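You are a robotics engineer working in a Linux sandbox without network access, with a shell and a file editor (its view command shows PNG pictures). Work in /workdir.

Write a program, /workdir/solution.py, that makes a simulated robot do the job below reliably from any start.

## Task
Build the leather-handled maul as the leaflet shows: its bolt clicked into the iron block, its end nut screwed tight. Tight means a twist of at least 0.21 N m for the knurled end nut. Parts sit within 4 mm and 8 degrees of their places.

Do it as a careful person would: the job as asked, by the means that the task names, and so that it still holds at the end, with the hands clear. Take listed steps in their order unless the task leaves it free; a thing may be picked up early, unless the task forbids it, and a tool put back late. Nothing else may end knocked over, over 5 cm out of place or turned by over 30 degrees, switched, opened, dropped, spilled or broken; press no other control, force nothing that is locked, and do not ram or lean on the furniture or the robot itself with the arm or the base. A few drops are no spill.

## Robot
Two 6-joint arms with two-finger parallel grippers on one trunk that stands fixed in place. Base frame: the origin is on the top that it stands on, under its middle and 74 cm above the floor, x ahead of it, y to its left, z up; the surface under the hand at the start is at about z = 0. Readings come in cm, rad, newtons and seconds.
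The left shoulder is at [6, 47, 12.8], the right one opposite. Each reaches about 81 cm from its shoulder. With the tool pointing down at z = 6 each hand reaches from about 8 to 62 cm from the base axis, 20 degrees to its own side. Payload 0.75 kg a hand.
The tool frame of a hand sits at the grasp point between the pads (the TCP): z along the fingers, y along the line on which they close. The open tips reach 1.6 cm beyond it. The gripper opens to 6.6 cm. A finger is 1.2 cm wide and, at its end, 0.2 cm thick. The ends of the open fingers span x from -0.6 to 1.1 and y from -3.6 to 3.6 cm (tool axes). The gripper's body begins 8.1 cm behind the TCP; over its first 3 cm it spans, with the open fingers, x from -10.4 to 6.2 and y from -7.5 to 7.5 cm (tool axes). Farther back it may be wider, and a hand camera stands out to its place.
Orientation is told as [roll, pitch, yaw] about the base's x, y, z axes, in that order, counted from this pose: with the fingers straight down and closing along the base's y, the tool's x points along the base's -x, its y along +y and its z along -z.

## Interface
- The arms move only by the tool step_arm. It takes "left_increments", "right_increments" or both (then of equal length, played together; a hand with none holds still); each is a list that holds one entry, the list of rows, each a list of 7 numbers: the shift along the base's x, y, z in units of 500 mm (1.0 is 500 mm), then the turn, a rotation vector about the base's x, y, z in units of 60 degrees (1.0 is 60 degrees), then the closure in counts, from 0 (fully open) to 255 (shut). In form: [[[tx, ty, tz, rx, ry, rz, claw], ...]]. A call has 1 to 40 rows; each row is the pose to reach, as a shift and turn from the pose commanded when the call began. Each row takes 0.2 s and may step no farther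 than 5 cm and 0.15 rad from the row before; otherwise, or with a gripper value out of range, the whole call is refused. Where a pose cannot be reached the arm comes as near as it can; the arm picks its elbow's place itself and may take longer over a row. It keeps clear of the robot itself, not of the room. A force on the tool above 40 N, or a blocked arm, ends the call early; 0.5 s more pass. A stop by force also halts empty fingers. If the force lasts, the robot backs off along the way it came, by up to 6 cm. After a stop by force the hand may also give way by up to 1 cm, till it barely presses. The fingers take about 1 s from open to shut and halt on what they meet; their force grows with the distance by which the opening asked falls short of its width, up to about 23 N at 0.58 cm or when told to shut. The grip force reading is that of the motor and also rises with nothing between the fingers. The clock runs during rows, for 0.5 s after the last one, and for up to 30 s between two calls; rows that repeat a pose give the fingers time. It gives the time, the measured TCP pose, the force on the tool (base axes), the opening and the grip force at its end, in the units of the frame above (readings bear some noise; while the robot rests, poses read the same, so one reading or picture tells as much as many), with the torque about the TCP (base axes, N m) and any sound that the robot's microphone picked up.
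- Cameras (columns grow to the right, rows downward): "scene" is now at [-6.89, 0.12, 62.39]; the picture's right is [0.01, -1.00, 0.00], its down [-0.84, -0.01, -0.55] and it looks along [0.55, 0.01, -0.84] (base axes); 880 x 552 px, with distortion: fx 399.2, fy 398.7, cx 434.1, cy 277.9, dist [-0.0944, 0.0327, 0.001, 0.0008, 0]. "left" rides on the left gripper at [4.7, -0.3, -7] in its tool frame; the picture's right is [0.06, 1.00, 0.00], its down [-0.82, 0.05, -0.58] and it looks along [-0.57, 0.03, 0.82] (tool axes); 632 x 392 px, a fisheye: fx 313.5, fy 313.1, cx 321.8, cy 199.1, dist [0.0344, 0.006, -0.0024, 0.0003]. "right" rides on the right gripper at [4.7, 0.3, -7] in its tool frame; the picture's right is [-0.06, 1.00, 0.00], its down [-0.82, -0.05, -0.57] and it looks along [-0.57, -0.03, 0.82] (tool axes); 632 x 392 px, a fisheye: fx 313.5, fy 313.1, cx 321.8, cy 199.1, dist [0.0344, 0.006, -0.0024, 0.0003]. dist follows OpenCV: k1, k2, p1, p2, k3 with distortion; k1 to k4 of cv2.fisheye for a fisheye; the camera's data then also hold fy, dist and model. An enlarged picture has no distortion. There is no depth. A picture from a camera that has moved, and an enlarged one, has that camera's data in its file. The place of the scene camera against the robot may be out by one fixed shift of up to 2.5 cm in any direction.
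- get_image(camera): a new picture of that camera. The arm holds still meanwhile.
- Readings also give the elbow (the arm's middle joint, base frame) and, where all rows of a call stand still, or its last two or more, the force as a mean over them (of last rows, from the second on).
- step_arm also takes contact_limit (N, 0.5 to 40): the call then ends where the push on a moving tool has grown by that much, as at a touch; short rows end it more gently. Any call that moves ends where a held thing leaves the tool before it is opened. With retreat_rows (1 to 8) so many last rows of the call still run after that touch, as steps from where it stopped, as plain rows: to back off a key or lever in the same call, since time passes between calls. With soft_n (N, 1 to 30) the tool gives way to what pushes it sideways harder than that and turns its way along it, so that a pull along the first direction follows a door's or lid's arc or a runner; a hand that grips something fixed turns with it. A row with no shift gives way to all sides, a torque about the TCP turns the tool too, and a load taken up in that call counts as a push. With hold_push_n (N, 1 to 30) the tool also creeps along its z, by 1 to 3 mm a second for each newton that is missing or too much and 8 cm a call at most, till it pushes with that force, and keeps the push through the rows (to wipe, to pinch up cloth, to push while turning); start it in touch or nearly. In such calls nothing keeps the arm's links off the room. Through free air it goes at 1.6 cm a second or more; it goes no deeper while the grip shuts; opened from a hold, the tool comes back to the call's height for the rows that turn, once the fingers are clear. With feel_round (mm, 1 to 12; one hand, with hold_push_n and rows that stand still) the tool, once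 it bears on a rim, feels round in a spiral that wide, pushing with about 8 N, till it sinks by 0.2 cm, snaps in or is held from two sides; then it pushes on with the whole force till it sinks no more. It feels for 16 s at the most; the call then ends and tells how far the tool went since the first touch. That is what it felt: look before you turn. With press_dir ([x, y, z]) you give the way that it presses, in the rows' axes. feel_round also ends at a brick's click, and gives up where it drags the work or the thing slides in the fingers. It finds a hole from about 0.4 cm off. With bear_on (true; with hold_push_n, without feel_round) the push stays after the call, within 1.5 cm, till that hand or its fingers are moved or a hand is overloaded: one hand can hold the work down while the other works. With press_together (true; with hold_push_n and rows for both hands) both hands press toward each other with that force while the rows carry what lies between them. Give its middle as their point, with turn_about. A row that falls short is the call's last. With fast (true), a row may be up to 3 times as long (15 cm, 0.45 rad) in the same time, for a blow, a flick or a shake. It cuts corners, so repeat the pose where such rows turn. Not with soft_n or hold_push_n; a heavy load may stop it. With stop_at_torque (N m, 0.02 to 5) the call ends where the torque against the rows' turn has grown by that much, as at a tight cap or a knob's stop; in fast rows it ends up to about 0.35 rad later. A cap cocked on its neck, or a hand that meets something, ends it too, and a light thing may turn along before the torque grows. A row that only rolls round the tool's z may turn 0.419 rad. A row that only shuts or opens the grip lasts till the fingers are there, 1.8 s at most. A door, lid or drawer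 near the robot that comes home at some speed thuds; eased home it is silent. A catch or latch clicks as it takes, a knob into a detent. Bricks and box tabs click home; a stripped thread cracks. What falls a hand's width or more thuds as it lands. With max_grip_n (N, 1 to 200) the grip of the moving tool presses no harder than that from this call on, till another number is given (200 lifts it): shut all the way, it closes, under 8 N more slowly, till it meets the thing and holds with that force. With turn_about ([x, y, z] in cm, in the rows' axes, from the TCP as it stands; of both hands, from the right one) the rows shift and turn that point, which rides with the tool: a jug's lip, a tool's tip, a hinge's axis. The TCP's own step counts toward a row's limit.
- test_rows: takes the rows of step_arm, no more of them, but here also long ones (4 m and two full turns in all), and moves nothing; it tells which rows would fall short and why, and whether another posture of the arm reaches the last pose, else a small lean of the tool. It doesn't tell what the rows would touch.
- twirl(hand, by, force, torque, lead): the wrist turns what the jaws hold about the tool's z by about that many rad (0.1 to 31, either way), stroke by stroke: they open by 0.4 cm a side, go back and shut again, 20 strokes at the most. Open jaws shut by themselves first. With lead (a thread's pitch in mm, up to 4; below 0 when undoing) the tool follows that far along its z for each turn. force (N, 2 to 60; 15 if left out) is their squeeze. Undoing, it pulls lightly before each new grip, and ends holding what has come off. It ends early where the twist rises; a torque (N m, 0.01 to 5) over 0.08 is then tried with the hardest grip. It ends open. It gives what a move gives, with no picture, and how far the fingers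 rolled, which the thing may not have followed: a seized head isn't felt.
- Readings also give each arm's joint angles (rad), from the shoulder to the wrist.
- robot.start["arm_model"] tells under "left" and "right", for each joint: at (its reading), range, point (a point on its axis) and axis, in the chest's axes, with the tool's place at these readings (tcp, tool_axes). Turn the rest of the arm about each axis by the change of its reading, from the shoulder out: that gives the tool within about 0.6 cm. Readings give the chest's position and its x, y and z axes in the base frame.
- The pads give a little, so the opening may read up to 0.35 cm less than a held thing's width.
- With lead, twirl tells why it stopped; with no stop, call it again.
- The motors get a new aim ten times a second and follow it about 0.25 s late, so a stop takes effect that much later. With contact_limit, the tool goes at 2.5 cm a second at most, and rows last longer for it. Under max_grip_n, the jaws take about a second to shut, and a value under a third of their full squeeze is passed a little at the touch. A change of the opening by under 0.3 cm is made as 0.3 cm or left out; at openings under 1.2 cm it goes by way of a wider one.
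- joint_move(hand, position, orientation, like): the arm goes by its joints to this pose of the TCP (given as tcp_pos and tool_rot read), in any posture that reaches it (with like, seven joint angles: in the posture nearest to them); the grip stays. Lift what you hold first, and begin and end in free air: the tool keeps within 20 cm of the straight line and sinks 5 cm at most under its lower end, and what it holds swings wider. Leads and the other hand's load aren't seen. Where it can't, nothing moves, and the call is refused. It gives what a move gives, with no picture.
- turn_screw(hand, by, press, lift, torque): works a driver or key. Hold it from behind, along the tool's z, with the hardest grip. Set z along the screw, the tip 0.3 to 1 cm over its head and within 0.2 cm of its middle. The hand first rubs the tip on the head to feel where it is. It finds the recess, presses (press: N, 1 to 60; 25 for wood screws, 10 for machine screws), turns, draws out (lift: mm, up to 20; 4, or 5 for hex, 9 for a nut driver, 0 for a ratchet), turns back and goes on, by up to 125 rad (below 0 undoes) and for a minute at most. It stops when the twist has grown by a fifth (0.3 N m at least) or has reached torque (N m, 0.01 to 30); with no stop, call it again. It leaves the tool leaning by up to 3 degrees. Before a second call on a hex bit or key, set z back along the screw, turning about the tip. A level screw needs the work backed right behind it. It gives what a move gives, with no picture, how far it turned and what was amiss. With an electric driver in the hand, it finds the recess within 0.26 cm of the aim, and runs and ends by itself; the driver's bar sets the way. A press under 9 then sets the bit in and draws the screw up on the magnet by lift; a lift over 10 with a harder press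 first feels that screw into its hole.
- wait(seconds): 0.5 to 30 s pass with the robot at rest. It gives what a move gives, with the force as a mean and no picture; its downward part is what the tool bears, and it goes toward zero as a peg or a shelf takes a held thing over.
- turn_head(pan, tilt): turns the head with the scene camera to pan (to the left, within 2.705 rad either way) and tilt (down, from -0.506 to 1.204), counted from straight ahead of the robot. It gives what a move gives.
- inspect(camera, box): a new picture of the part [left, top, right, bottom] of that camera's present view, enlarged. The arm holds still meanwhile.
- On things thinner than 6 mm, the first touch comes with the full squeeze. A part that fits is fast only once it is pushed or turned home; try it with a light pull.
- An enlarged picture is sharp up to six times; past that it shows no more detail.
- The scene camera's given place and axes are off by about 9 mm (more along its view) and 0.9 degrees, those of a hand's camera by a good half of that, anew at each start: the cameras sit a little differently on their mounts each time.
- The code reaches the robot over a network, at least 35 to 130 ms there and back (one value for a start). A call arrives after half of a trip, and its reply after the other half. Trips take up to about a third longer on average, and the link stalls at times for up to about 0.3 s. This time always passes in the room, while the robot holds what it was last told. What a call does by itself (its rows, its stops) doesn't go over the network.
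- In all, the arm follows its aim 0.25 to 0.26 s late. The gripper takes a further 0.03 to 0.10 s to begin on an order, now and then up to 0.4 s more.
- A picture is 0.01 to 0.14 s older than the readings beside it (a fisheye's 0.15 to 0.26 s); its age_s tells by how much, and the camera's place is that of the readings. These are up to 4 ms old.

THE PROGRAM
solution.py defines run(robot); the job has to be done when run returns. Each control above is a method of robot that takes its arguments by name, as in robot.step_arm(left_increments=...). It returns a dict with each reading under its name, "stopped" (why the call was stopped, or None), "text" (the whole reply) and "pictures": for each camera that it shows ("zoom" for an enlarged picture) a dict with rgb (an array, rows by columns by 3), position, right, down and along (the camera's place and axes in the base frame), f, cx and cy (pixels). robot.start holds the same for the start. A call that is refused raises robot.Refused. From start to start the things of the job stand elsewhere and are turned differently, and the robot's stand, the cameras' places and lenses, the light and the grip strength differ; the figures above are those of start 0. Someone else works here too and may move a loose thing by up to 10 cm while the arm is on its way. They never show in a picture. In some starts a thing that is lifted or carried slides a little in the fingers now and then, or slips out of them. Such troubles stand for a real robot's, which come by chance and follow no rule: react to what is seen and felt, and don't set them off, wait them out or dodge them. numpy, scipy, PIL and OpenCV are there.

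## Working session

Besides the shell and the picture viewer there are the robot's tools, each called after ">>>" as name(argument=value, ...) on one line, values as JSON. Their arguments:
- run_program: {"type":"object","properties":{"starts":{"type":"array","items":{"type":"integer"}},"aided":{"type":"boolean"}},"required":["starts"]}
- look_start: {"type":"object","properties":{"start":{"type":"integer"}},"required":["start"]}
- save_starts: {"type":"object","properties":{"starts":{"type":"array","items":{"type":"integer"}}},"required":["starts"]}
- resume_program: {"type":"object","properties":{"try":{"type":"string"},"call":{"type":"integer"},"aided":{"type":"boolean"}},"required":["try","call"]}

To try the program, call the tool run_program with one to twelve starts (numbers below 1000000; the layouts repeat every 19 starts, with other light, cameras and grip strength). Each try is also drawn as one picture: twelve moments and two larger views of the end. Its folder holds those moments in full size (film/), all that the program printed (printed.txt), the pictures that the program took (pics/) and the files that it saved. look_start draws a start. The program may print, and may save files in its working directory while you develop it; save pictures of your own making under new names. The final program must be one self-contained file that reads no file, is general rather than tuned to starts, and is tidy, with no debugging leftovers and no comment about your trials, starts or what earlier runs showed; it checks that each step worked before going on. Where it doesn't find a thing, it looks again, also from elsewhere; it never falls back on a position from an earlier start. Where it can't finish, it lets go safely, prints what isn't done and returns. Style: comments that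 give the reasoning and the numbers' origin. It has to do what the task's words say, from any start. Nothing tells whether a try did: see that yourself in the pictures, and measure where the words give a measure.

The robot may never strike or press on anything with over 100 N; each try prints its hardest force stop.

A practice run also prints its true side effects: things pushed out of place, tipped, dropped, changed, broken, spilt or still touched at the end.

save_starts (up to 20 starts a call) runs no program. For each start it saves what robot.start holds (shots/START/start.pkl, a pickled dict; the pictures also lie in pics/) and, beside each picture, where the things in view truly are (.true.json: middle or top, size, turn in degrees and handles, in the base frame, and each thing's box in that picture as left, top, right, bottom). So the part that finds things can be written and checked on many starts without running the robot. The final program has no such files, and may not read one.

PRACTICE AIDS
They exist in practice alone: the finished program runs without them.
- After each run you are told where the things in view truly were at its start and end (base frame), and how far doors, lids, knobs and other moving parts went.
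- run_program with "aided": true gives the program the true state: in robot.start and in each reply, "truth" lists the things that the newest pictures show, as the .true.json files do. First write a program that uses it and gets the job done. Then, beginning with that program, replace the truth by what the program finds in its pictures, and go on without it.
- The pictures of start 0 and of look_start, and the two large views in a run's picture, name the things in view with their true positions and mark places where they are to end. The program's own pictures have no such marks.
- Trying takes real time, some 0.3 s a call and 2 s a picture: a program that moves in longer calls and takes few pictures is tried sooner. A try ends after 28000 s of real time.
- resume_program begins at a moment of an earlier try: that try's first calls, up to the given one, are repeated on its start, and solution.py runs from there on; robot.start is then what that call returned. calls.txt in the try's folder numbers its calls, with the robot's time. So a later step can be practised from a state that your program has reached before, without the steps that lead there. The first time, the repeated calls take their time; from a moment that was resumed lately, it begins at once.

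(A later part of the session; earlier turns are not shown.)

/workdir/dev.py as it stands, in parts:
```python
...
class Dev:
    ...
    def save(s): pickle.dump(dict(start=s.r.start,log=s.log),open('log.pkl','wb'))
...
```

>>> run_program(starts=[67,68,69,70,71,72,73,74,75,76,77,78])

```text
start 67: the program ran to its end; ended at 980 s after 545 calls; force stops 0; side effects: none; picture: runs/032_start67/film.png
truly, at the start (base frame, cm): iron block middle [36.0, 1.4, 1.8], turned -89.0 degrees; nylon maul head middle [40.4, 16.1, 3.2], turned -90.0 degrees; brass end plate middle [31.2, 30.6, 0.9], turned -90.0 degrees; brass end plate middle [31.1, 22.6, 0.9], turned -90.0 degrees; silver ferrule middle [31.1, 15.1, 1.2], turned -90.0 degrees; steel core weight middle [40.6, 23.1, 3.1], turned -90.0 degrees; tan leather grip ring middle [39.7, -17.4, 1.2], turned -94.0 degrees; black leather grip ring middle [31.2, -16.8, 1.2], turned -94.0 degrees; black leather grip ring middle [38.7, -31.4, 1.2], turned -94.0 degrees; red leather grip ring middle [39.2, -24.4, 1.2], turned -94.0 degrees; tan leather grip ring middle [30.7, -23.8, 1.2], turned -94.0 degrees; brass pommel middle [30.2, -31.3, 1.1], turned -94.0 degrees; long hex bolt middle [40.7, 30.6, 10.6], turned -90.0 degrees; knurled end nut middle [34.3, -37.6, 1.4], turned -94.0 degrees; head parts tray middle [35.6, 23.1, 0.9], turned -90.0 degrees; grip parts tray middle [34.5, -27.1, 0.7], turned -94.0 degrees
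truly, at the end (base frame, cm): iron block middle [35.9, 1.4, 1.8], turned -91.0 degrees; nylon maul head middle [35.8, 1.3, 7.3], turned -51.0 degrees; brass end plate middle [35.8, 1.4, 4.1], turned -58.0 degrees; brass end plate middle [35.9, 1.3, 10.6], turned -48.0 degrees; silver ferrule middle [35.9, 1.3, 11.7], turned -115.0 degrees; steel core weight middle [35.9, 1.3, 7.2], turned -55.0 degrees; tan leather grip ring middle [35.9, 1.4, 13.3], turned -48.0 degrees; black leather grip ring middle [35.9, 1.4, 18.1], turned -77.0 degrees; black leather grip ring middle [35.9, 1.4, 14.9], turned -156.0 degrees; red leather grip ring middle [35.9, 1.3, 16.5], turned -149.0 degrees; tan leather grip ring middle [35.9, 1.3, 19.7], turned -89.0 degrees; brass pommel middle [35.9, 1.4, 21.1], turned -90.0 degrees; knurled end nut middle [35.9, 1.4, 22.7], turned -53.0 degrees; grip parts tray middle [34.5, -27.1, 0.7], turned -94.0 degrees; head parts tray middle [35.6, 23.1, 0.9], turned -90.0 degrees
The maul is built, and its nut has taken 0.34 N m.

start 68: the program ran to its end; ended at 917 s after 484 calls; force stops 0; side effects: none; picture: runs/032_start68/film.png
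truly, at the start (base frame, cm): iron block middle [33.3, -6.0, 1.8], turned 142.0 degrees; nylon maul head middle [35.1, 11.0, 3.2], turned -90.0 degrees; brass end plate middle [25.8, 25.5, 0.9], turned -90.0 degrees; brass end plate middle [25.8, 17.5, 0.9], turned -90.0 degrees; silver ferrule middle [25.8, 10.0, 1.2], turned -90.0 degrees; steel core weight middle [35.3, 18.0, 3.1], turned -90.0 degrees; tan leather grip ring middle [34.8, -21.5, 1.2], turned -90.0 degrees; black leather grip ring middle [26.3, -21.5, 1.2], turned -90.0 degrees; black leather grip ring middle [34.8, -35.5, 1.2], turned -90.0 degrees; red leather grip ring middle [34.8, -28.5, 1.2], turned -90.0 degrees; tan leather grip ring middle [26.3, -28.5, 1.2], turned -90.0 degrees; brass pommel middle [12.6, -34.1, 0.7], turned 35.0 degrees; long hex bolt middle [35.3, 25.5, 10.6], turned -90.0 degrees; knurled end nut middle [30.8, -42.0, 1.4], turned -90.0 degrees; head parts tray middle [30.3, 18.0, 0.9], turned -90.0 degrees; leaflet middle [56.8, -1.3, 13.3], turned -94.0 degrees
truly, at the end (base frame, cm): iron block middle [33.2, -6.0, 1.8], turned 142.0 degrees; nylon maul head middle [33.2, -6.0, 7.3], turned -109.0 degrees; brass end plate middle [33.2, -5.9, 4.1], turned -112.0 degrees; brass end plate middle [33.2, -6.0, 10.5], turned -111.0 degrees; silver ferrule middle [33.2, -6.0, 11.7], turned -109.0 degrees; steel core weight middle [33.3, -6.0, 7.2], turned -55.0 degrees; tan leather grip ring middle [33.2, -6.0, 13.3], turned -53.0 degrees; black leather grip ring middle [33.3, -6.0, 18.1], turned -70.0 degrees; black leather grip ring middle [33.3, -6.0, 14.9], turned -157.0 degrees; red leather grip ring middle [33.2, -6.0, 16.5], turned -62.0 degrees; tan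 leather grip ring middle [33.3, -6.0, 19.7], turned -80.0 degrees; brass pommel middle [33.2, -6.0, 21.1], turned 179.0 degrees; long hex bolt middle [33.2, -6.0, 12.4], turned -99.0 degrees; knurled end nut middle [33.2, -6.0, 22.7], turned -73.0 degrees; grip parts tray middle [30.3, -31.5, 0.7], turned -90.0 degrees; head parts tray middle [30.3, 18.0, 0.9], turned -90.0 degrees
The maul is built, and its nut has taken 0.33 N m.

start 69: the program ran to its end; ended at 1004 s after 541 calls; force stops 0; side effects: none; picture: runs/032_start69/film.png
truly, at the start (base frame, cm): iron block middle [26.7, -7.2, 1.8], turned -81.0 degrees; nylon maul head middle [30.1, 11.0, 3.2], turned -90.0 degrees; brass end plate middle [20.8, 25.5, 0.9], turned -90.0 degrees; brass end plate middle [20.8, 17.5, 0.9], turned -90.0 degrees; silver ferrule middle [20.8, 10.0, 1.2], turned -90.0 degrees; steel core weight middle [30.3, 18.0, 3.1], turned -90.0 degrees; tan leather grip ring middle [30.4, -22.9, 1.2], turned -95.0 degrees; black leather grip ring middle [21.9, -22.1, 1.2], turned -95.0 degrees; black leather grip ring middle [29.1, -36.8, 1.2], turned -95.0 degrees; red leather grip ring middle [29.8, -29.9, 1.2], turned -95.0 degrees; tan leather grip ring middle [21.3, -29.1, 1.2], turned -95.0 degrees; brass pommel middle [20.6, -36.6, 1.1], turned -95.0 degrees; long hex bolt middle [30.3, 25.5, 10.6], turned -90.0 degrees; knurled end nut middle [24.5, -42.9, 1.4], turned -95.0 degrees; leaflet middle [50.3, -14.2, 13.3], turned -91.0 degrees; head parts tray middle [25.3, 18.0, 0.9], turned -90.0 degrees
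truly, at the end (base frame, cm): iron block middle [26.7, -7.1, 1.8], turned -82.0 degrees; nylon maul head middle [26.7, -7.2, 7.3], turned -111.0 degrees; brass end plate middle [26.7, -7.2, 4.1], turned -30.0 degrees; brass end plate middle [26.8, -7.2, 10.5], turned -94.0 degrees; silver ferrule middle [26.7, -7.1, 11.7], turned -111.0 degrees; steel core weight middle [26.7, -7.2, 7.2], turned -61.0 degrees; tan leather grip ring middle [26.7, -7.1, 13.3], turned -54.0 degrees; black leather grip ring middle [26.8, -7.1, 18.1], turned -82.0 degrees; black leather grip ring middle [26.7, -7.2, 14.9], turned -163.0 degrees; red leather grip ring middle [26.8, -7.1, 16.5], turned -154.0 degrees; tan leather grip ring middle [26.8, -7.1, 19.7], turned -68.0 degrees; brass pommel middle [26.8, -7.1, 21.1], turned -10.0 degrees; long hex bolt middle [26.7, -7.1, 12.4], turned -82.0 degrees; knurled end nut middle [26.7, -7.1, 22.7], turned -130.0 degrees; grip parts tray middle [25.0, -32.4, 0.7], turned -95.0 degrees; head parts tray middle [25.3, 17.9, 0.9], turned -90.0 degrees
The maul is built, and its nut has taken 0.30 N m.

start 70: the program ran to its end; ended at 900 s after 503 calls; force stops 0; side effects: none; picture: runs/032_start70/film.png
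truly, at the start (base frame, cm): iron block middle [27.9, -6.2, 1.8], turned -65.0 degrees; nylon maul head middle [30.1, 11.0, 3.2], turned -90.0 degrees; brass end plate middle [20.8, 25.5, 0.9], turned -90.0 degrees; brass end plate middle [20.8, 17.5, 0.9], turned -90.0 degrees; silver ferrule middle [20.8, 10.0, 1.2], turned -90.0 degrees; steel core weight middle [30.3, 18.0, 3.1], turned -90.0 degrees; tan leather grip ring middle [29.8, -21.5, 1.2], turned -90.0 degrees; black leather grip ring middle [21.3, -21.5, 1.2], turned -90.0 degrees; black leather grip ring middle [29.8, -35.5, 1.2], turned -90.0 degrees; red leather grip ring middle [29.8, -28.5, 1.2], turned -90.0 degrees; tan leather grip ring middle [21.3, -28.5, 1.2], turned -90.0 degrees; brass pommel middle [21.3, -36.0, 1.1], turned -90.0 degrees; long hex bolt middle [30.3, 25.5, 10.6], turned -90.0 degrees; knurled end nut middle [25.8, -42.0, 1.4], turned -90.0 degrees; head parts tray middle [25.3, 18.0, 0.9], turned -90.0 degrees; leaflet middle [52.1, -9.7, 13.3], turned -96.0 degrees
truly, at the end (base frame, cm): iron block middle [27.9, -6.3, 1.8], turned -65.0 degrees; nylon maul head middle [27.9, -6.4, 7.3], turned -111.0 degrees; brass end plate middle [27.9, -6.4, 10.5], turned -135.0 degrees; brass end plate middle [27.9, -6.3, 4.1], turned -28.0 degrees; silver ferrule middle [27.9, -6.4, 11.7], turned -110.0 degrees; steel core weight middle [27.9, -6.4, 7.2], turned -57.0 degrees; tan leather grip ring middle [27.9, -6.4, 13.3], turned -44.0 degrees; black leather grip ring middle [27.9, -6.3, 14.9], turned -63.0 degrees; black leather grip ring middle [27.8, -6.3, 18.1], turned -144.0 degrees; red leather grip ring middle [27.9, -6.3, 16.5], turned -42.0 degrees; tan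 leather grip ring middle [27.9, -6.3, 19.7], turned -46.0 degrees; brass pommel middle [27.8, -6.3, 21.1], turned 142.0 degrees; long hex bolt middle [27.9, -6.3, 12.4], turned -125.0 degrees; knurled end nut middle [27.9, -6.3, 22.7], turned -108.0 degrees; grip parts tray middle [25.2, -31.6, 0.7], turned -90.0 degrees; head parts tray middle [25.3, 18.0, 0.9], turned -90.0 degrees
The maul is built, and its nut has taken 0.41 N m.

start 71: the program ran to its end; ended at 880 s after 506 calls; force stops 0; side effects: none; picture: runs/032_start71/film.png
truly, at the start (base frame, cm): iron block middle [32.3, -5.0, 1.8], turned 160.0 degrees; nylon maul head middle [30.9, 10.3, 3.2], turned -90.0 degrees; brass end plate middle [21.5, 24.8, 0.9], turned -90.0 degrees; brass end plate middle [21.5, 16.8, 0.9], turned -90.0 degrees; silver ferrule middle [21.6, 9.3, 1.2], turned -90.0 degrees; steel core weight middle [31.0, 17.3, 3.1], turned -90.0 degrees; tan leather grip ring middle [29.2, -22.2, 1.2], turned -91.0 degrees; black leather grip ring middle [20.7, -22.1, 1.2], turned -91.0 degrees; black leather grip ring middle [28.9, -36.2, 1.2], turned -91.0 degrees; red leather grip ring middle [29.1, -29.2, 1.2], turned -91.0 degrees; tan leather grip ring middle [20.6, -29.1, 1.2], turned -91.0 degrees; brass pommel middle [20.4, -36.6, 1.1], turned -91.0 degrees; long hex bolt middle [31.0, 24.8, 10.6], turned -90.0 degrees; knurled end nut middle [24.8, -42.6, 1.4], turned -91.0 degrees; head parts tray middle [26.0, 17.3, 0.9], turned -90.0 degrees; leaflet middle [53.0, -12.0, 13.3], turned -89.0 degrees
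truly, at the end (base frame, cm): iron block middle [32.3, -5.0, 1.8], turned 159.0 degrees; nylon maul head middle [32.3, -5.0, 7.3], turned -101.0 degrees; brass end plate middle [32.3, -5.0, 4.1], turned -101.0 degrees; brass end plate middle [32.3, -5.0, 10.5], turned -101.0 degrees; silver ferrule middle [32.3, -5.0, 11.7], turned -99.0 degrees; steel core weight middle [32.3, -5.0, 7.2], turned -48.0 degrees; tan leather grip ring middle [32.4, -5.1, 13.3], turned -49.0 degrees; black leather grip ring middle [32.3, -5.0, 18.1], turned -74.0 degrees; black leather grip ring middle [32.3, -5.1, 14.9], turned -153.0 degrees; red leather grip ring middle [32.3, -5.0, 16.5], turned -53.0 degrees; tan leather grip ring middle [32.3, -5.0, 19.7], turned -57.0 degrees; brass pommel middle [32.4, -5.0, 21.1], turned 1.0 degrees; long hex bolt middle [32.3, -5.0, 12.4], turned -81.0 degrees; knurled end nut middle [32.3, -5.0, 22.7], turned -120.0 degrees; grip parts tray middle [24.5, -32.1, 0.7], turned -91.0 degrees; head parts tray middle [26.0, 17.3, 0.9], turned -90.0 degrees
The maul is built, and its nut has taken 0.40 N m.

start 72: the program ran to its end; ended at 959 s after 530 calls; force stops 0; side effects: none; picture: runs/032_start72/film.png
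truly, at the start (base frame, cm): iron block middle [26.6, -5.8, 1.8], turned -85.0 degrees; nylon maul head middle [30.1, 11.0, 3.2], turned -90.0 degrees; brass end plate middle [20.8, 25.5, 0.9], turned -90.0 degrees; brass end plate middle [20.8, 17.5, 0.9], turned -90.0 degrees; silver ferrule middle [20.8, 10.0, 1.2], turned -90.0 degrees; steel core weight middle [30.3, 18.0, 3.1], turned -90.0 degrees; tan leather grip ring middle [30.3, -21.3, 1.2], turned -91.0 degrees; black leather grip ring middle [21.8, -21.2, 1.2], turned -91.0 degrees; black leather grip ring middle [30.0, -35.3, 1.2], turned -91.0 degrees; red leather grip ring middle [30.2, -28.3, 1.2], turned -91.0 degrees; tan leather grip ring middle [21.7, -28.2, 1.2], turned -91.0 degrees; brass pommel middle [21.5, -35.7, 1.1], turned -91.0 degrees; long hex bolt middle [30.3, 25.5, 10.6], turned -90.0 degrees; knurled end nut middle [25.9, -41.7, 1.4], turned -91.0 degrees; leaflet middle [49.2, 6.2, 13.3], turned -85.0 degrees; head parts tray middle [25.3, 18.0, 0.9], turned -90.0 degrees
truly, at the end (base frame, cm): iron block middle [26.6, -5.8, 1.8], turned -85.0 degrees; nylon maul head middle [26.6, -6.0, 7.3], turned -110.0 degrees; brass end plate middle [26.6, -5.9, 4.1], turned -28.0 degrees; brass end plate middle [26.6, -5.9, 10.6], turned -103.0 degrees; silver ferrule middle [26.6, -5.9, 11.7], turned -108.0 degrees; steel core weight middle [26.6, -5.9, 7.2], turned -59.0 degrees; tan leather grip ring middle [26.6, -5.8, 13.3], turned -40.0 degrees; black leather grip ring middle [26.6, -5.8, 18.1], turned -22.0 degrees; black leather grip ring middle [26.6, -5.8, 14.9], turned -135.0 degrees; red leather grip ring middle [26.6, -5.8, 16.5], turned -140.0 degrees; tan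 leather grip ring middle [26.6, -5.9, 19.7], turned -18.0 degrees; brass pommel middle [26.5, -5.8, 21.1], turned -11.0 degrees; long hex bolt middle [26.6, -5.8, 12.4], turned -85.0 degrees; knurled end nut middle [26.6, -5.8, 22.7], turned -101.0 degrees; grip parts tray middle [25.6, -31.3, 0.7], turned -91.0 degrees; head parts tray middle [25.3, 18.0, 0.9], turned -90.0 degrees
The maul is built, and its nut has taken 0.38 N m.

start 73: the program ran to its end; ended at 917 s after 509 calls; force stops 0; side effects: none; picture: runs/032_start73/film.png
truly, at the start (base frame, cm): iron block middle [31.8, -3.4, 1.8], turned -86.0 degrees; nylon maul head middle [35.1, 16.0, 3.2], turned -90.0 degrees; brass end plate middle [25.8, 30.5, 0.9], turned -90.0 degrees; brass end plate middle [25.8, 22.5, 0.9], turned -90.0 degrees; silver ferrule middle [25.8, 15.0, 1.2], turned -90.0 degrees; steel core weight middle [35.3, 23.0, 3.1], turned -90.0 degrees; tan leather grip ring middle [35.5, -18.0, 1.2], turned -92.0 degrees; black leather grip ring middle [27.0, -17.8, 1.2], turned -92.0 degrees; black leather grip ring middle [35.1, -32.0, 1.2], turned -92.0 degrees; red leather grip ring middle [35.3, -25.0, 1.2], turned -92.0 degrees; tan leather grip ring middle [26.8, -24.8, 1.2], turned -92.0 degrees; brass pommel middle [15.6, -34.0, 0.7], turned -72.0 degrees; long hex bolt middle [35.3, 30.5, 10.6], turned -90.0 degrees; knurled end nut middle [30.9, -38.4, 1.4], turned -92.0 degrees; head parts tray middle [30.3, 23.0, 0.9], turned -90.0 degrees; grip parts tray middle [30.7, -27.9, 0.7], turned -92.0 degrees
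truly, at the end (base frame, cm): iron block middle [31.8, -3.4, 1.8], turned -86.0 degrees; nylon maul head middle [31.9, -3.3, 7.3], turned -114.0 degrees; brass end plate middle [31.8, -3.3, 4.1], turned -33.0 degrees; brass end plate middle [31.8, -3.4, 10.6], turned -53.0 degrees; silver ferrule middle [31.8, -3.4, 11.7], turned -111.0 degrees; steel core weight middle [31.9, -3.4, 7.2], turned -60.0 degrees; tan leather grip ring middle [31.8, -3.3, 19.7], turned -88.0 degrees; black leather grip ring middle [31.8, -3.3, 18.1], turned -95.0 degrees; black leather grip ring middle [31.8, -3.4, 14.9], turned -10.0 degrees; red leather grip ring middle [31.8, -3.3, 16.5], turned -79.0 degrees; tan leather grip ring middle [31.9, -3.4, 13.3], turned -86.0 degrees; brass pommel middle [31.8, -3.4, 21.1], turned 39.0 degrees; long hex bolt middle [31.8, -3.4, 12.4], turned -26.0 degrees; knurled end nut middle [31.8, -3.4, 22.7], turned -69.0 degrees; grip parts tray middle [30.7, -27.9, 0.7], turned -92.0 degrees; head parts tray middle [30.3, 23.0, 0.9], turned -90.0 degrees
The maul is built, and its nut has taken 0.32 N m.

start 74: the program ran to its end; ended at 893 s after 497 calls; force stops 0; side effects: none; picture: runs/032_start74/film.png
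truly, at the start (base frame, cm): iron block middle [25.1, 0.1, 1.8], turned -144.0 degrees; nylon maul head middle [25.1, 16.0, 3.2], turned -90.0 degrees; brass end plate middle [15.8, 30.5, 0.9], turned -90.0 degrees; brass end plate middle [15.8, 22.5, 0.9], turned -90.0 degrees; silver ferrule middle [15.8, 15.0, 1.2], turned -90.0 degrees; steel core weight middle [25.3, 23.0, 3.1], turned -90.0 degrees; tan leather grip ring middle [25.6, -17.3, 1.2], turned -94.0 degrees; black leather grip ring middle [17.1, -16.7, 1.2], turned -94.0 degrees; black leather grip ring middle [24.6, -31.3, 1.2], turned -94.0 degrees; red leather grip ring middle [25.1, -24.3, 1.2], turned -94.0 degrees; tan leather grip ring middle [16.6, -23.7, 1.2], turned -94.0 degrees; brass pommel middle [1.5, -32.6, 0.7], turned 25.0 degrees; long hex bolt middle [25.3, 30.5, 10.6], turned -90.0 degrees; knurled end nut middle [20.2, -37.5, 1.4], turned -94.0 degrees; leaflet middle [45.5, 6.3, 13.3], turned -89.0 degrees; head parts tray middle [20.3, 23.0, 0.9], turned -90.0 degrees
truly, at the end (base frame, cm): iron block middle [25.0, 0.2, 1.8], turned -147.0 degrees; nylon maul head middle [24.8, 0.2, 7.3], turned -106.0 degrees; brass end plate middle [25.0, 0.3, 10.5], turned 177.0 degrees; brass end plate middle [24.9, 0.3, 4.1], turned -118.0 degrees; silver ferrule middle [24.9, 0.2, 11.7], turned -100.0 degrees; steel core weight middle [24.9, 0.2, 7.2], turned -56.0 degrees; tan leather grip ring middle [25.0, 0.2, 19.7], turned -91.0 degrees; black leather grip ring middle [24.9, 0.2, 14.9], turned -102.0 degrees; black leather grip ring middle [25.0, 0.2, 18.1], turned -38.0 degrees; red leather grip ring middle [24.9, 0.3, 16.5], turned -168.0 degrees; tan leather grip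 ring middle [25.0, 0.2, 13.3], turned -79.0 degrees; brass pommel middle [25.0, 0.3, 21.1], turned 90.0 degrees; long hex bolt middle [25.0, 0.2, 12.4], turned -146.0 degrees; knurled end nut middle [25.0, 0.2, 22.7], turned 100.0 degrees; grip parts tray middle [20.4, -27.0, 0.7], turned -94.0 degrees; head parts tray middle [20.3, 23.0, 0.9], turned -90.0 degrees
The maul is built, and its nut has taken 0.42 N m.

start 75: the program ran to its end; ended at 975 s after 527 calls; force stops 0; side effects: none; picture: runs/032_start75/film.png
truly, at the start (base frame, cm): iron block middle [28.3, -0.1, 1.8], turned 100.0 degrees; nylon maul head middle [30.1, 16.0, 3.2], turned -90.0 degrees; brass end plate middle [20.8, 30.5, 0.9], turned -90.0 degrees; brass end plate middle [20.8, 22.5, 0.9], turned -90.0 degrees; silver ferrule middle [20.8, 15.0, 1.2], turned -90.0 degrees; steel core weight middle [30.3, 23.0, 3.1], turned -90.0 degrees; tan leather grip ring middle [29.8, -16.5, 1.2], turned -90.0 degrees; black leather grip ring middle [21.3, -16.5, 1.2], turned -90.0 degrees; black leather grip ring middle [29.8, -30.5, 1.2], turned -90.0 degrees; red leather grip ring middle [29.8, -23.5, 1.2], turned -90.0 degrees; tan leather grip ring middle [21.3, -23.5, 1.2], turned -90.0 degrees; brass pommel middle [9.9, -27.9, 0.7], turned 49.0 degrees; long hex bolt middle [30.3, 30.5, 10.6], turned -90.0 degrees; knurled end nut middle [25.8, -37.0, 1.4], turned -90.0 degrees; head parts tray middle [25.3, 23.0, 0.9], turned -90.0 degrees; leaflet middle [55.1, -12.0, 13.3], turned -90.0 degrees
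truly, at the end (base frame, cm): iron block middle [28.3, -0.1, 1.8], turned 99.0 degrees; nylon maul head middle [28.1, 0.0, 7.3], turned -110.0 degrees; brass end plate middle [28.2, -0.1, 10.5], turned -150.0 degrees; brass end plate middle [28.3, -0.1, 4.1], turned -26.0 degrees; silver ferrule middle [28.2, -0.1, 11.7], turned -108.0 degrees; steel core weight middle [28.2, -0.1, 7.2], turned -55.0 degrees; tan leather grip ring middle [28.3, -0.1, 13.3], turned -42.0 degrees; black leather grip ring middle [28.3, -0.1, 18.1], turned -77.0 degrees; black leather grip ring middle [28.3, 0.0, 14.9], turned 7.0 degrees; red leather grip ring middle [28.3, 0.0, 16.5], turned -51.0 degrees; tan leather grip ring middle [28.3, 0.0, 19.7], turned -97.0 degrees; brass pommel middle [28.3, -0.1, 21.1], turned 84.0 degrees; long hex bolt middle [28.3, -0.1, 12.4], turned -21.0 degrees; knurled end nut middle [28.3, -0.1, 22.7], turned -113.0 degrees; grip parts tray middle [25.3, -26.5, 0.7], turned -90.0 degrees; head parts tray middle [25.3, 23.0, 0.9], turned -90.0 degrees
The maul is built, and its nut has taken 0.37 N m.

start 76: the program ran to its end; ended at 925 s after 501 calls; force stops 0; side effects: none; picture: runs/032_start76/film.png
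truly, at the start (base frame, cm): iron block middle [37.7, -1.3, 1.8], turned 153.0 degrees; nylon maul head middle [35.6, 14.7, 3.2], turned -91.0 degrees; brass end plate middle [26.5, 29.3, 0.9], turned -91.0 degrees; brass end plate middle [26.4, 21.3, 0.9], turned -91.0 degrees; silver ferrule middle [26.3, 13.8, 1.2], turned -91.0 degrees; steel core weight middle [35.9, 21.7, 3.1], turned -91.0 degrees; tan leather grip ring middle [34.8, -16.5, 1.2], turned -90.0 degrees; black leather grip ring middle [26.3, -16.5, 1.2], turned -90.0 degrees; black leather grip ring middle [34.8, -30.5, 1.2], turned -90.0 degrees; red leather grip ring middle [34.8, -23.5, 1.2], turned -90.0 degrees; tan leather grip ring middle [26.3, -23.5, 1.2], turned -90.0 degrees; brass pommel middle [26.3, -31.0, 1.1], turned -90.0 degrees; long hex bolt middle [36.0, 29.2, 10.6], turned -91.0 degrees; knurled end nut middle [30.8, -37.0, 1.4], turned -90.0 degrees; head parts tray middle [30.9, 21.8, 0.9], turned -91.0 degrees; leaflet middle [57.8, -4.4, 13.3], turned -90.0 degrees
truly, at the end (base frame, cm): iron block middle [37.7, -1.2, 1.8], turned 153.0 degrees; nylon maul head middle [37.8, -1.3, 7.3], turned -148.0 degrees; brass end plate middle [37.8, -1.3, 4.1], turned -31.0 degrees; brass end plate middle [37.7, -1.3, 10.5], turned -41.0 degrees; silver ferrule middle [37.7, -1.2, 11.7], turned -110.0 degrees; steel core weight middle [37.7, -1.3, 7.2], turned -52.0 degrees; tan leather grip ring middle [37.7, -1.2, 13.3], turned -52.0 degrees; black leather grip ring middle [37.8, -1.2, 18.1], turned -21.0 degrees; black leather grip ring middle [37.8, -1.2, 14.9], turned -166.0 degrees; red leather grip ring middle [37.7, -1.3, 16.5], turned -155.0 degrees; tan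 leather grip ring middle [37.7, -1.2, 19.7], turned -100.0 degrees; brass pommel middle [37.8, -1.2, 21.1], turned -69.0 degrees; long hex bolt middle [37.7, -1.2, 12.4], turned -87.0 degrees; knurled end nut middle [37.7, -1.2, 22.7], turned -71.0 degrees; grip parts tray middle [30.3, -26.5, 0.7], turned -90.0 degrees; head parts tray middle [30.9, 21.7, 0.9], turned -91.0 degrees
The maul is built, and its nut has taken 0.34 N m.

start 77: the program ran to its end; ended at 991 s after 523 calls; force stops 0; side effects: none; picture: runs/032_start77/film.png
truly, at the start (base frame, cm): iron block middle [38.6, -7.1, 1.8], turned -109.0 degrees; nylon maul head middle [35.1, 11.0, 3.2], turned -90.0 degrees; brass end plate middle [25.8, 25.5, 0.9], turned -90.0 degrees; brass end plate middle [25.8, 17.5, 0.9], turned -90.0 degrees; silver ferrule middle [25.8, 10.0, 1.2], turned -90.0 degrees; steel core weight middle [35.3, 18.0, 3.1], turned -90.0 degrees; tan leather grip ring middle [33.9, -21.5, 1.2], turned -90.0 degrees; black leather grip ring middle [25.4, -21.6, 1.2], turned -90.0 degrees; black leather grip ring middle [34.0, -35.5, 1.2], turned -90.0 degrees; red leather grip ring middle [33.9, -28.5, 1.2], turned -90.0 degrees; tan leather grip ring middle [25.4, -28.6, 1.2], turned -90.0 degrees; brass pommel middle [10.1, -32.5, 0.7], turned -36.0 degrees; long hex bolt middle [35.3, 25.5, 10.6], turned -90.0 degrees; knurled end nut middle [30.0, -42.0, 1.4], turned -90.0 degrees; head parts tray middle [30.3, 18.0, 0.9], turned -90.0 degrees; grip parts tray middle [29.4, -31.6, 0.7], turned -90.0 degrees
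truly, at the end (base frame, cm): iron block middle [38.6, -7.1, 1.8], turned -109.0 degrees; nylon maul head middle [38.7, -7.2, 7.3], turned -106.0 degrees; brass end plate middle [38.7, -7.1, 4.1], turned -49.0 degrees; brass end plate middle [38.7, -7.1, 10.6], turned -33.0 degrees; silver ferrule middle [38.7, -7.1, 11.7], turned -104.0 degrees; steel core weight middle [38.7, -7.2, 7.2], turned -49.0 degrees; tan leather grip ring middle [38.7, -7.1, 19.7], turned -86.0 degrees; black leather grip ring middle [38.7, -7.1, 18.1], turned -97.0 degrees; black leather grip ring middle [38.6, -7.1, 14.9], turned -153.0 degrees; red leather grip ring middle [38.6, -7.1, 16.5], turned -70.0 degrees; tan leather grip ring middle [38.6, -7.1, 13.3], turned -162.0 degrees; brass pommel middle [38.7, -7.1, 21.1], turned 51.0 degrees; long hex bolt middle [38.6, -7.1, 12.4], turned -109.0 degrees; knurled end nut middle [38.6, -7.1, 22.7], turned -84.0 degrees; grip parts tray middle [29.5, -31.5, 0.7], turned -90.0 degrees; head parts tray middle [30.3, 18.0, 0.9], turned -90.0 degrees
Trouble: the pommel is not where it was.
The maul is built, and its nut has taken 0.32 N m.

start 78: the program ran to its end; ended at 872 s after 495 calls; force stops 0; side effects: none; picture: runs/032_start78/film.png
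truly, at the start (base frame, cm): iron block middle [36.3, 1.4, 1.8], turned -89.0 degrees; nylon maul head middle [35.1, 16.0, 3.2], turned -90.0 degrees; brass end plate middle [25.8, 30.5, 0.9], turned -90.0 degrees; brass end plate middle [25.8, 22.5, 0.9], turned -90.0 degrees; silver ferrule middle [25.8, 15.0, 1.2], turned -90.0 degrees; steel core weight middle [35.3, 23.0, 3.1], turned -90.0 degrees; tan leather grip ring middle [34.8, -16.5, 1.2], turned -90.0 degrees; black leather grip ring middle [26.3, -16.5, 1.2], turned -90.0 degrees; black leather grip ring middle [34.8, -30.5, 1.2], turned -90.0 degrees; red leather grip ring middle [34.8, -23.5, 1.2], turned -90.0 degrees; tan leather grip ring middle [26.3, -23.5, 1.2], turned -90.0 degrees; brass pommel middle [13.3, -34.3, 0.7], turned -6.0 degrees; long hex bolt middle [35.3, 30.5, 10.6], turned -90.0 degrees; knurled end nut middle [30.8, -37.0, 1.4], turned -90.0 degrees; grip parts tray middle [30.3, -26.5, 0.7], turned -90.0 degrees; head parts tray middle [30.3, 23.0, 0.9], turned -90.0 degrees
truly, at the end (base frame, cm): iron block middle [36.3, 1.4, 1.8], turned -89.0 degrees; nylon maul head middle [36.3, 1.5, 7.3], turned -100.0 degrees; brass end plate middle [36.3, 1.4, 4.1], turned -34.0 degrees; brass end plate middle [36.3, 1.4, 10.5], turned -98.0 degrees; silver ferrule middle [36.3, 1.3, 11.7], turned -100.0 degrees; steel core weight middle [36.3, 1.4, 7.2], turned -48.0 degrees; tan leather grip ring middle [36.3, 1.4, 19.7], turned -83.0 degrees; black leather grip ring middle [36.3, 1.4, 14.9], turned -91.0 degrees; black leather grip ring middle [36.3, 1.4, 18.1], turned -52.0 degrees; red leather grip ring middle [36.3, 1.4, 16.5], turned -70.0 degrees; tan leather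 grip ring middle [36.3, 1.4, 13.3], turned -84.0 degrees; brass pommel middle [36.3, 1.4, 21.1], turned 116.0 degrees; long hex bolt middle [36.3, 1.4, 12.4], turned -89.0 degrees; knurled end nut middle [36.3, 1.4, 22.7], turned -56.0 degrees; grip parts tray middle [30.3, -26.5, 0.7], turned -90.0 degrees; head parts tray middle [30.3, 23.0, 0.9], turned -90.0 degrees
The maul is built, and its nut has taken 0.39 N m.
```

View /workdir/runs/032_start77/film.png

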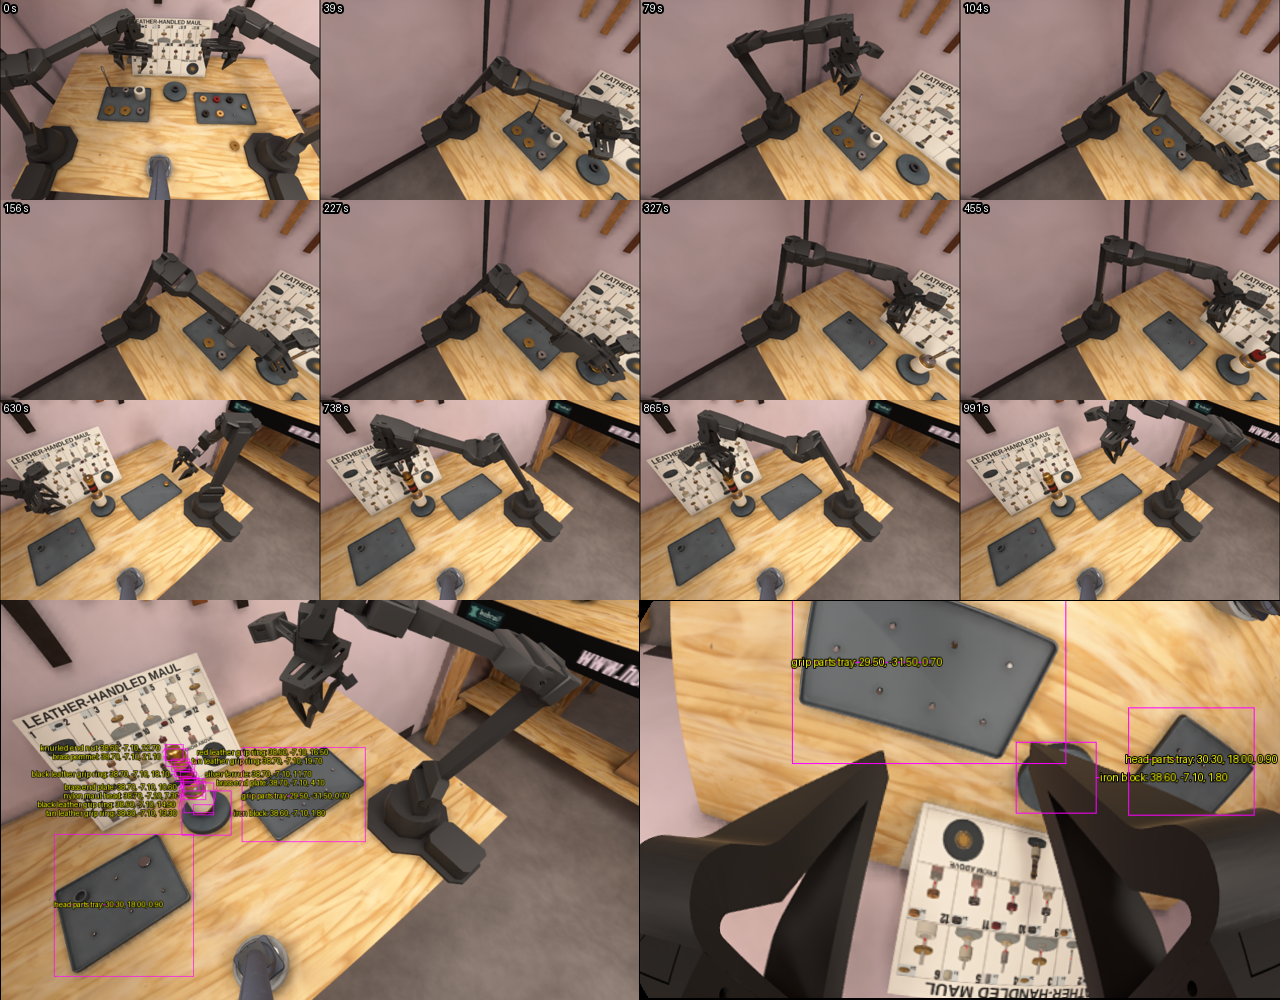

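```bash
cd /workdir; ls runs/032_start77 runs/032_start77/film; cat runs/032_start77/printed.txt; tail -5 runs/032_start77/calls.txt
```

```text
runs/032_start77:
calls.txt
film
film.png
pics
printed.txt
solution.py

runs/032_start77/film:
00_0s.png
01_39s.png
02_79s.png
03_104s.png
04_156s.png
05_227s.png
06_327s.png
07_455s.png
08_630s.png
09_738s.png
10_865s.png
11_991s.png
Trouble: the pommel is not where it was.
The maul is built, and its nut has taken 0.32 N m.
519 981.7 s step_arm
520 983.1 s step_arm
521 984.3 s step_arm
522 986.9 s step_arm
523 990.5 s step_arm
```

```bash
cd /workdir; grep -n -E "turn_head" runs/032_start77/calls.txt | tail -8; ls runs/032_start77/pics | grep png | sed -n '1,4p'; python3 - <<'EOF'
import re,glob
from PIL import Image
calls=[l.split() for l in open('/workdir/runs/032_start77/calls.txt') if l[0].isdigit()]
heads=[int(c[0]) for c in calls if c[-1]=='turn_head']
print(heads)
files=sorted(glob.glob('/workdir/runs/032_start77/pics/*.png'))
print(len(files), [f.split('/')[-1] for f in files[:30]])
EOF
```

```text
15:15 21.3 s turn_head
17:17 23.2 s turn_head
19:19 24.7 s turn_head
21:21 26.4 s turn_head
23:23 28.5 s turn_head
25:25 30.9 s turn_head
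326:326 523.3 s turn_head
328:328 526.8 s turn_head
000_left.png
000_right.png
000_scene.png
010_zoom.png
[7, 9, 11, 13, 15, 17, 19, 21, 23, 25, 326, 328]
211 ['000_left.png', '000_right.png', '000_scene.png', '010_zoom.png', '012_zoom.png', '014_zoom.png', '017_zoom.png', '019_zoom.png', '021_zoom.png', '024_zoom.png', '026_zoom.png', '028_zoom.png', '031_zoom.png', '034_zoom.png', '036_zoom.png', '039_zoom.png', '041_zoom.png', '044_zoom.png', '048_zoom.png', '051_zoom.png', '053_zoom.png', '056_zoom.png', '058_zoom.png', '063_zoom.png', '065_zoom.png', '070_zoom.png', '073_zoom.png', '074_zoom.png', '076_zoom.png', '077_zoom.png']
```

```bash
cd /workdir; python3 - <<'EOF'
import glob,json,os
from PIL import Image
out=[]
for f in sorted(glob.glob('/workdir/runs/032_start77/pics/*_zoom.png')):
    im=Image.open(f)
    if im.size[0]>=870 and im.size[1]<600 and im.size[0]/im.size[1]>1.5: out.append(f)
print([os.path.basename(f) for f in out])
sel=[out[1],out[-1]]
W=Image.new('RGB',(1000,312))
for i,f in enumerate(sel): W.paste(Image.open(f).resize((500,312)),(500*i,0))
W.save('/workdir/tmp/a.png')
EOF
```

```text
['010_zoom.png', '012_zoom.png', '014_zoom.png', '017_zoom.png', '019_zoom.png', '021_zoom.png', '024_zoom.png', '026_zoom.png', '028_zoom.png', '031_zoom.png', '369_zoom.png', '371_zoom.png']
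```

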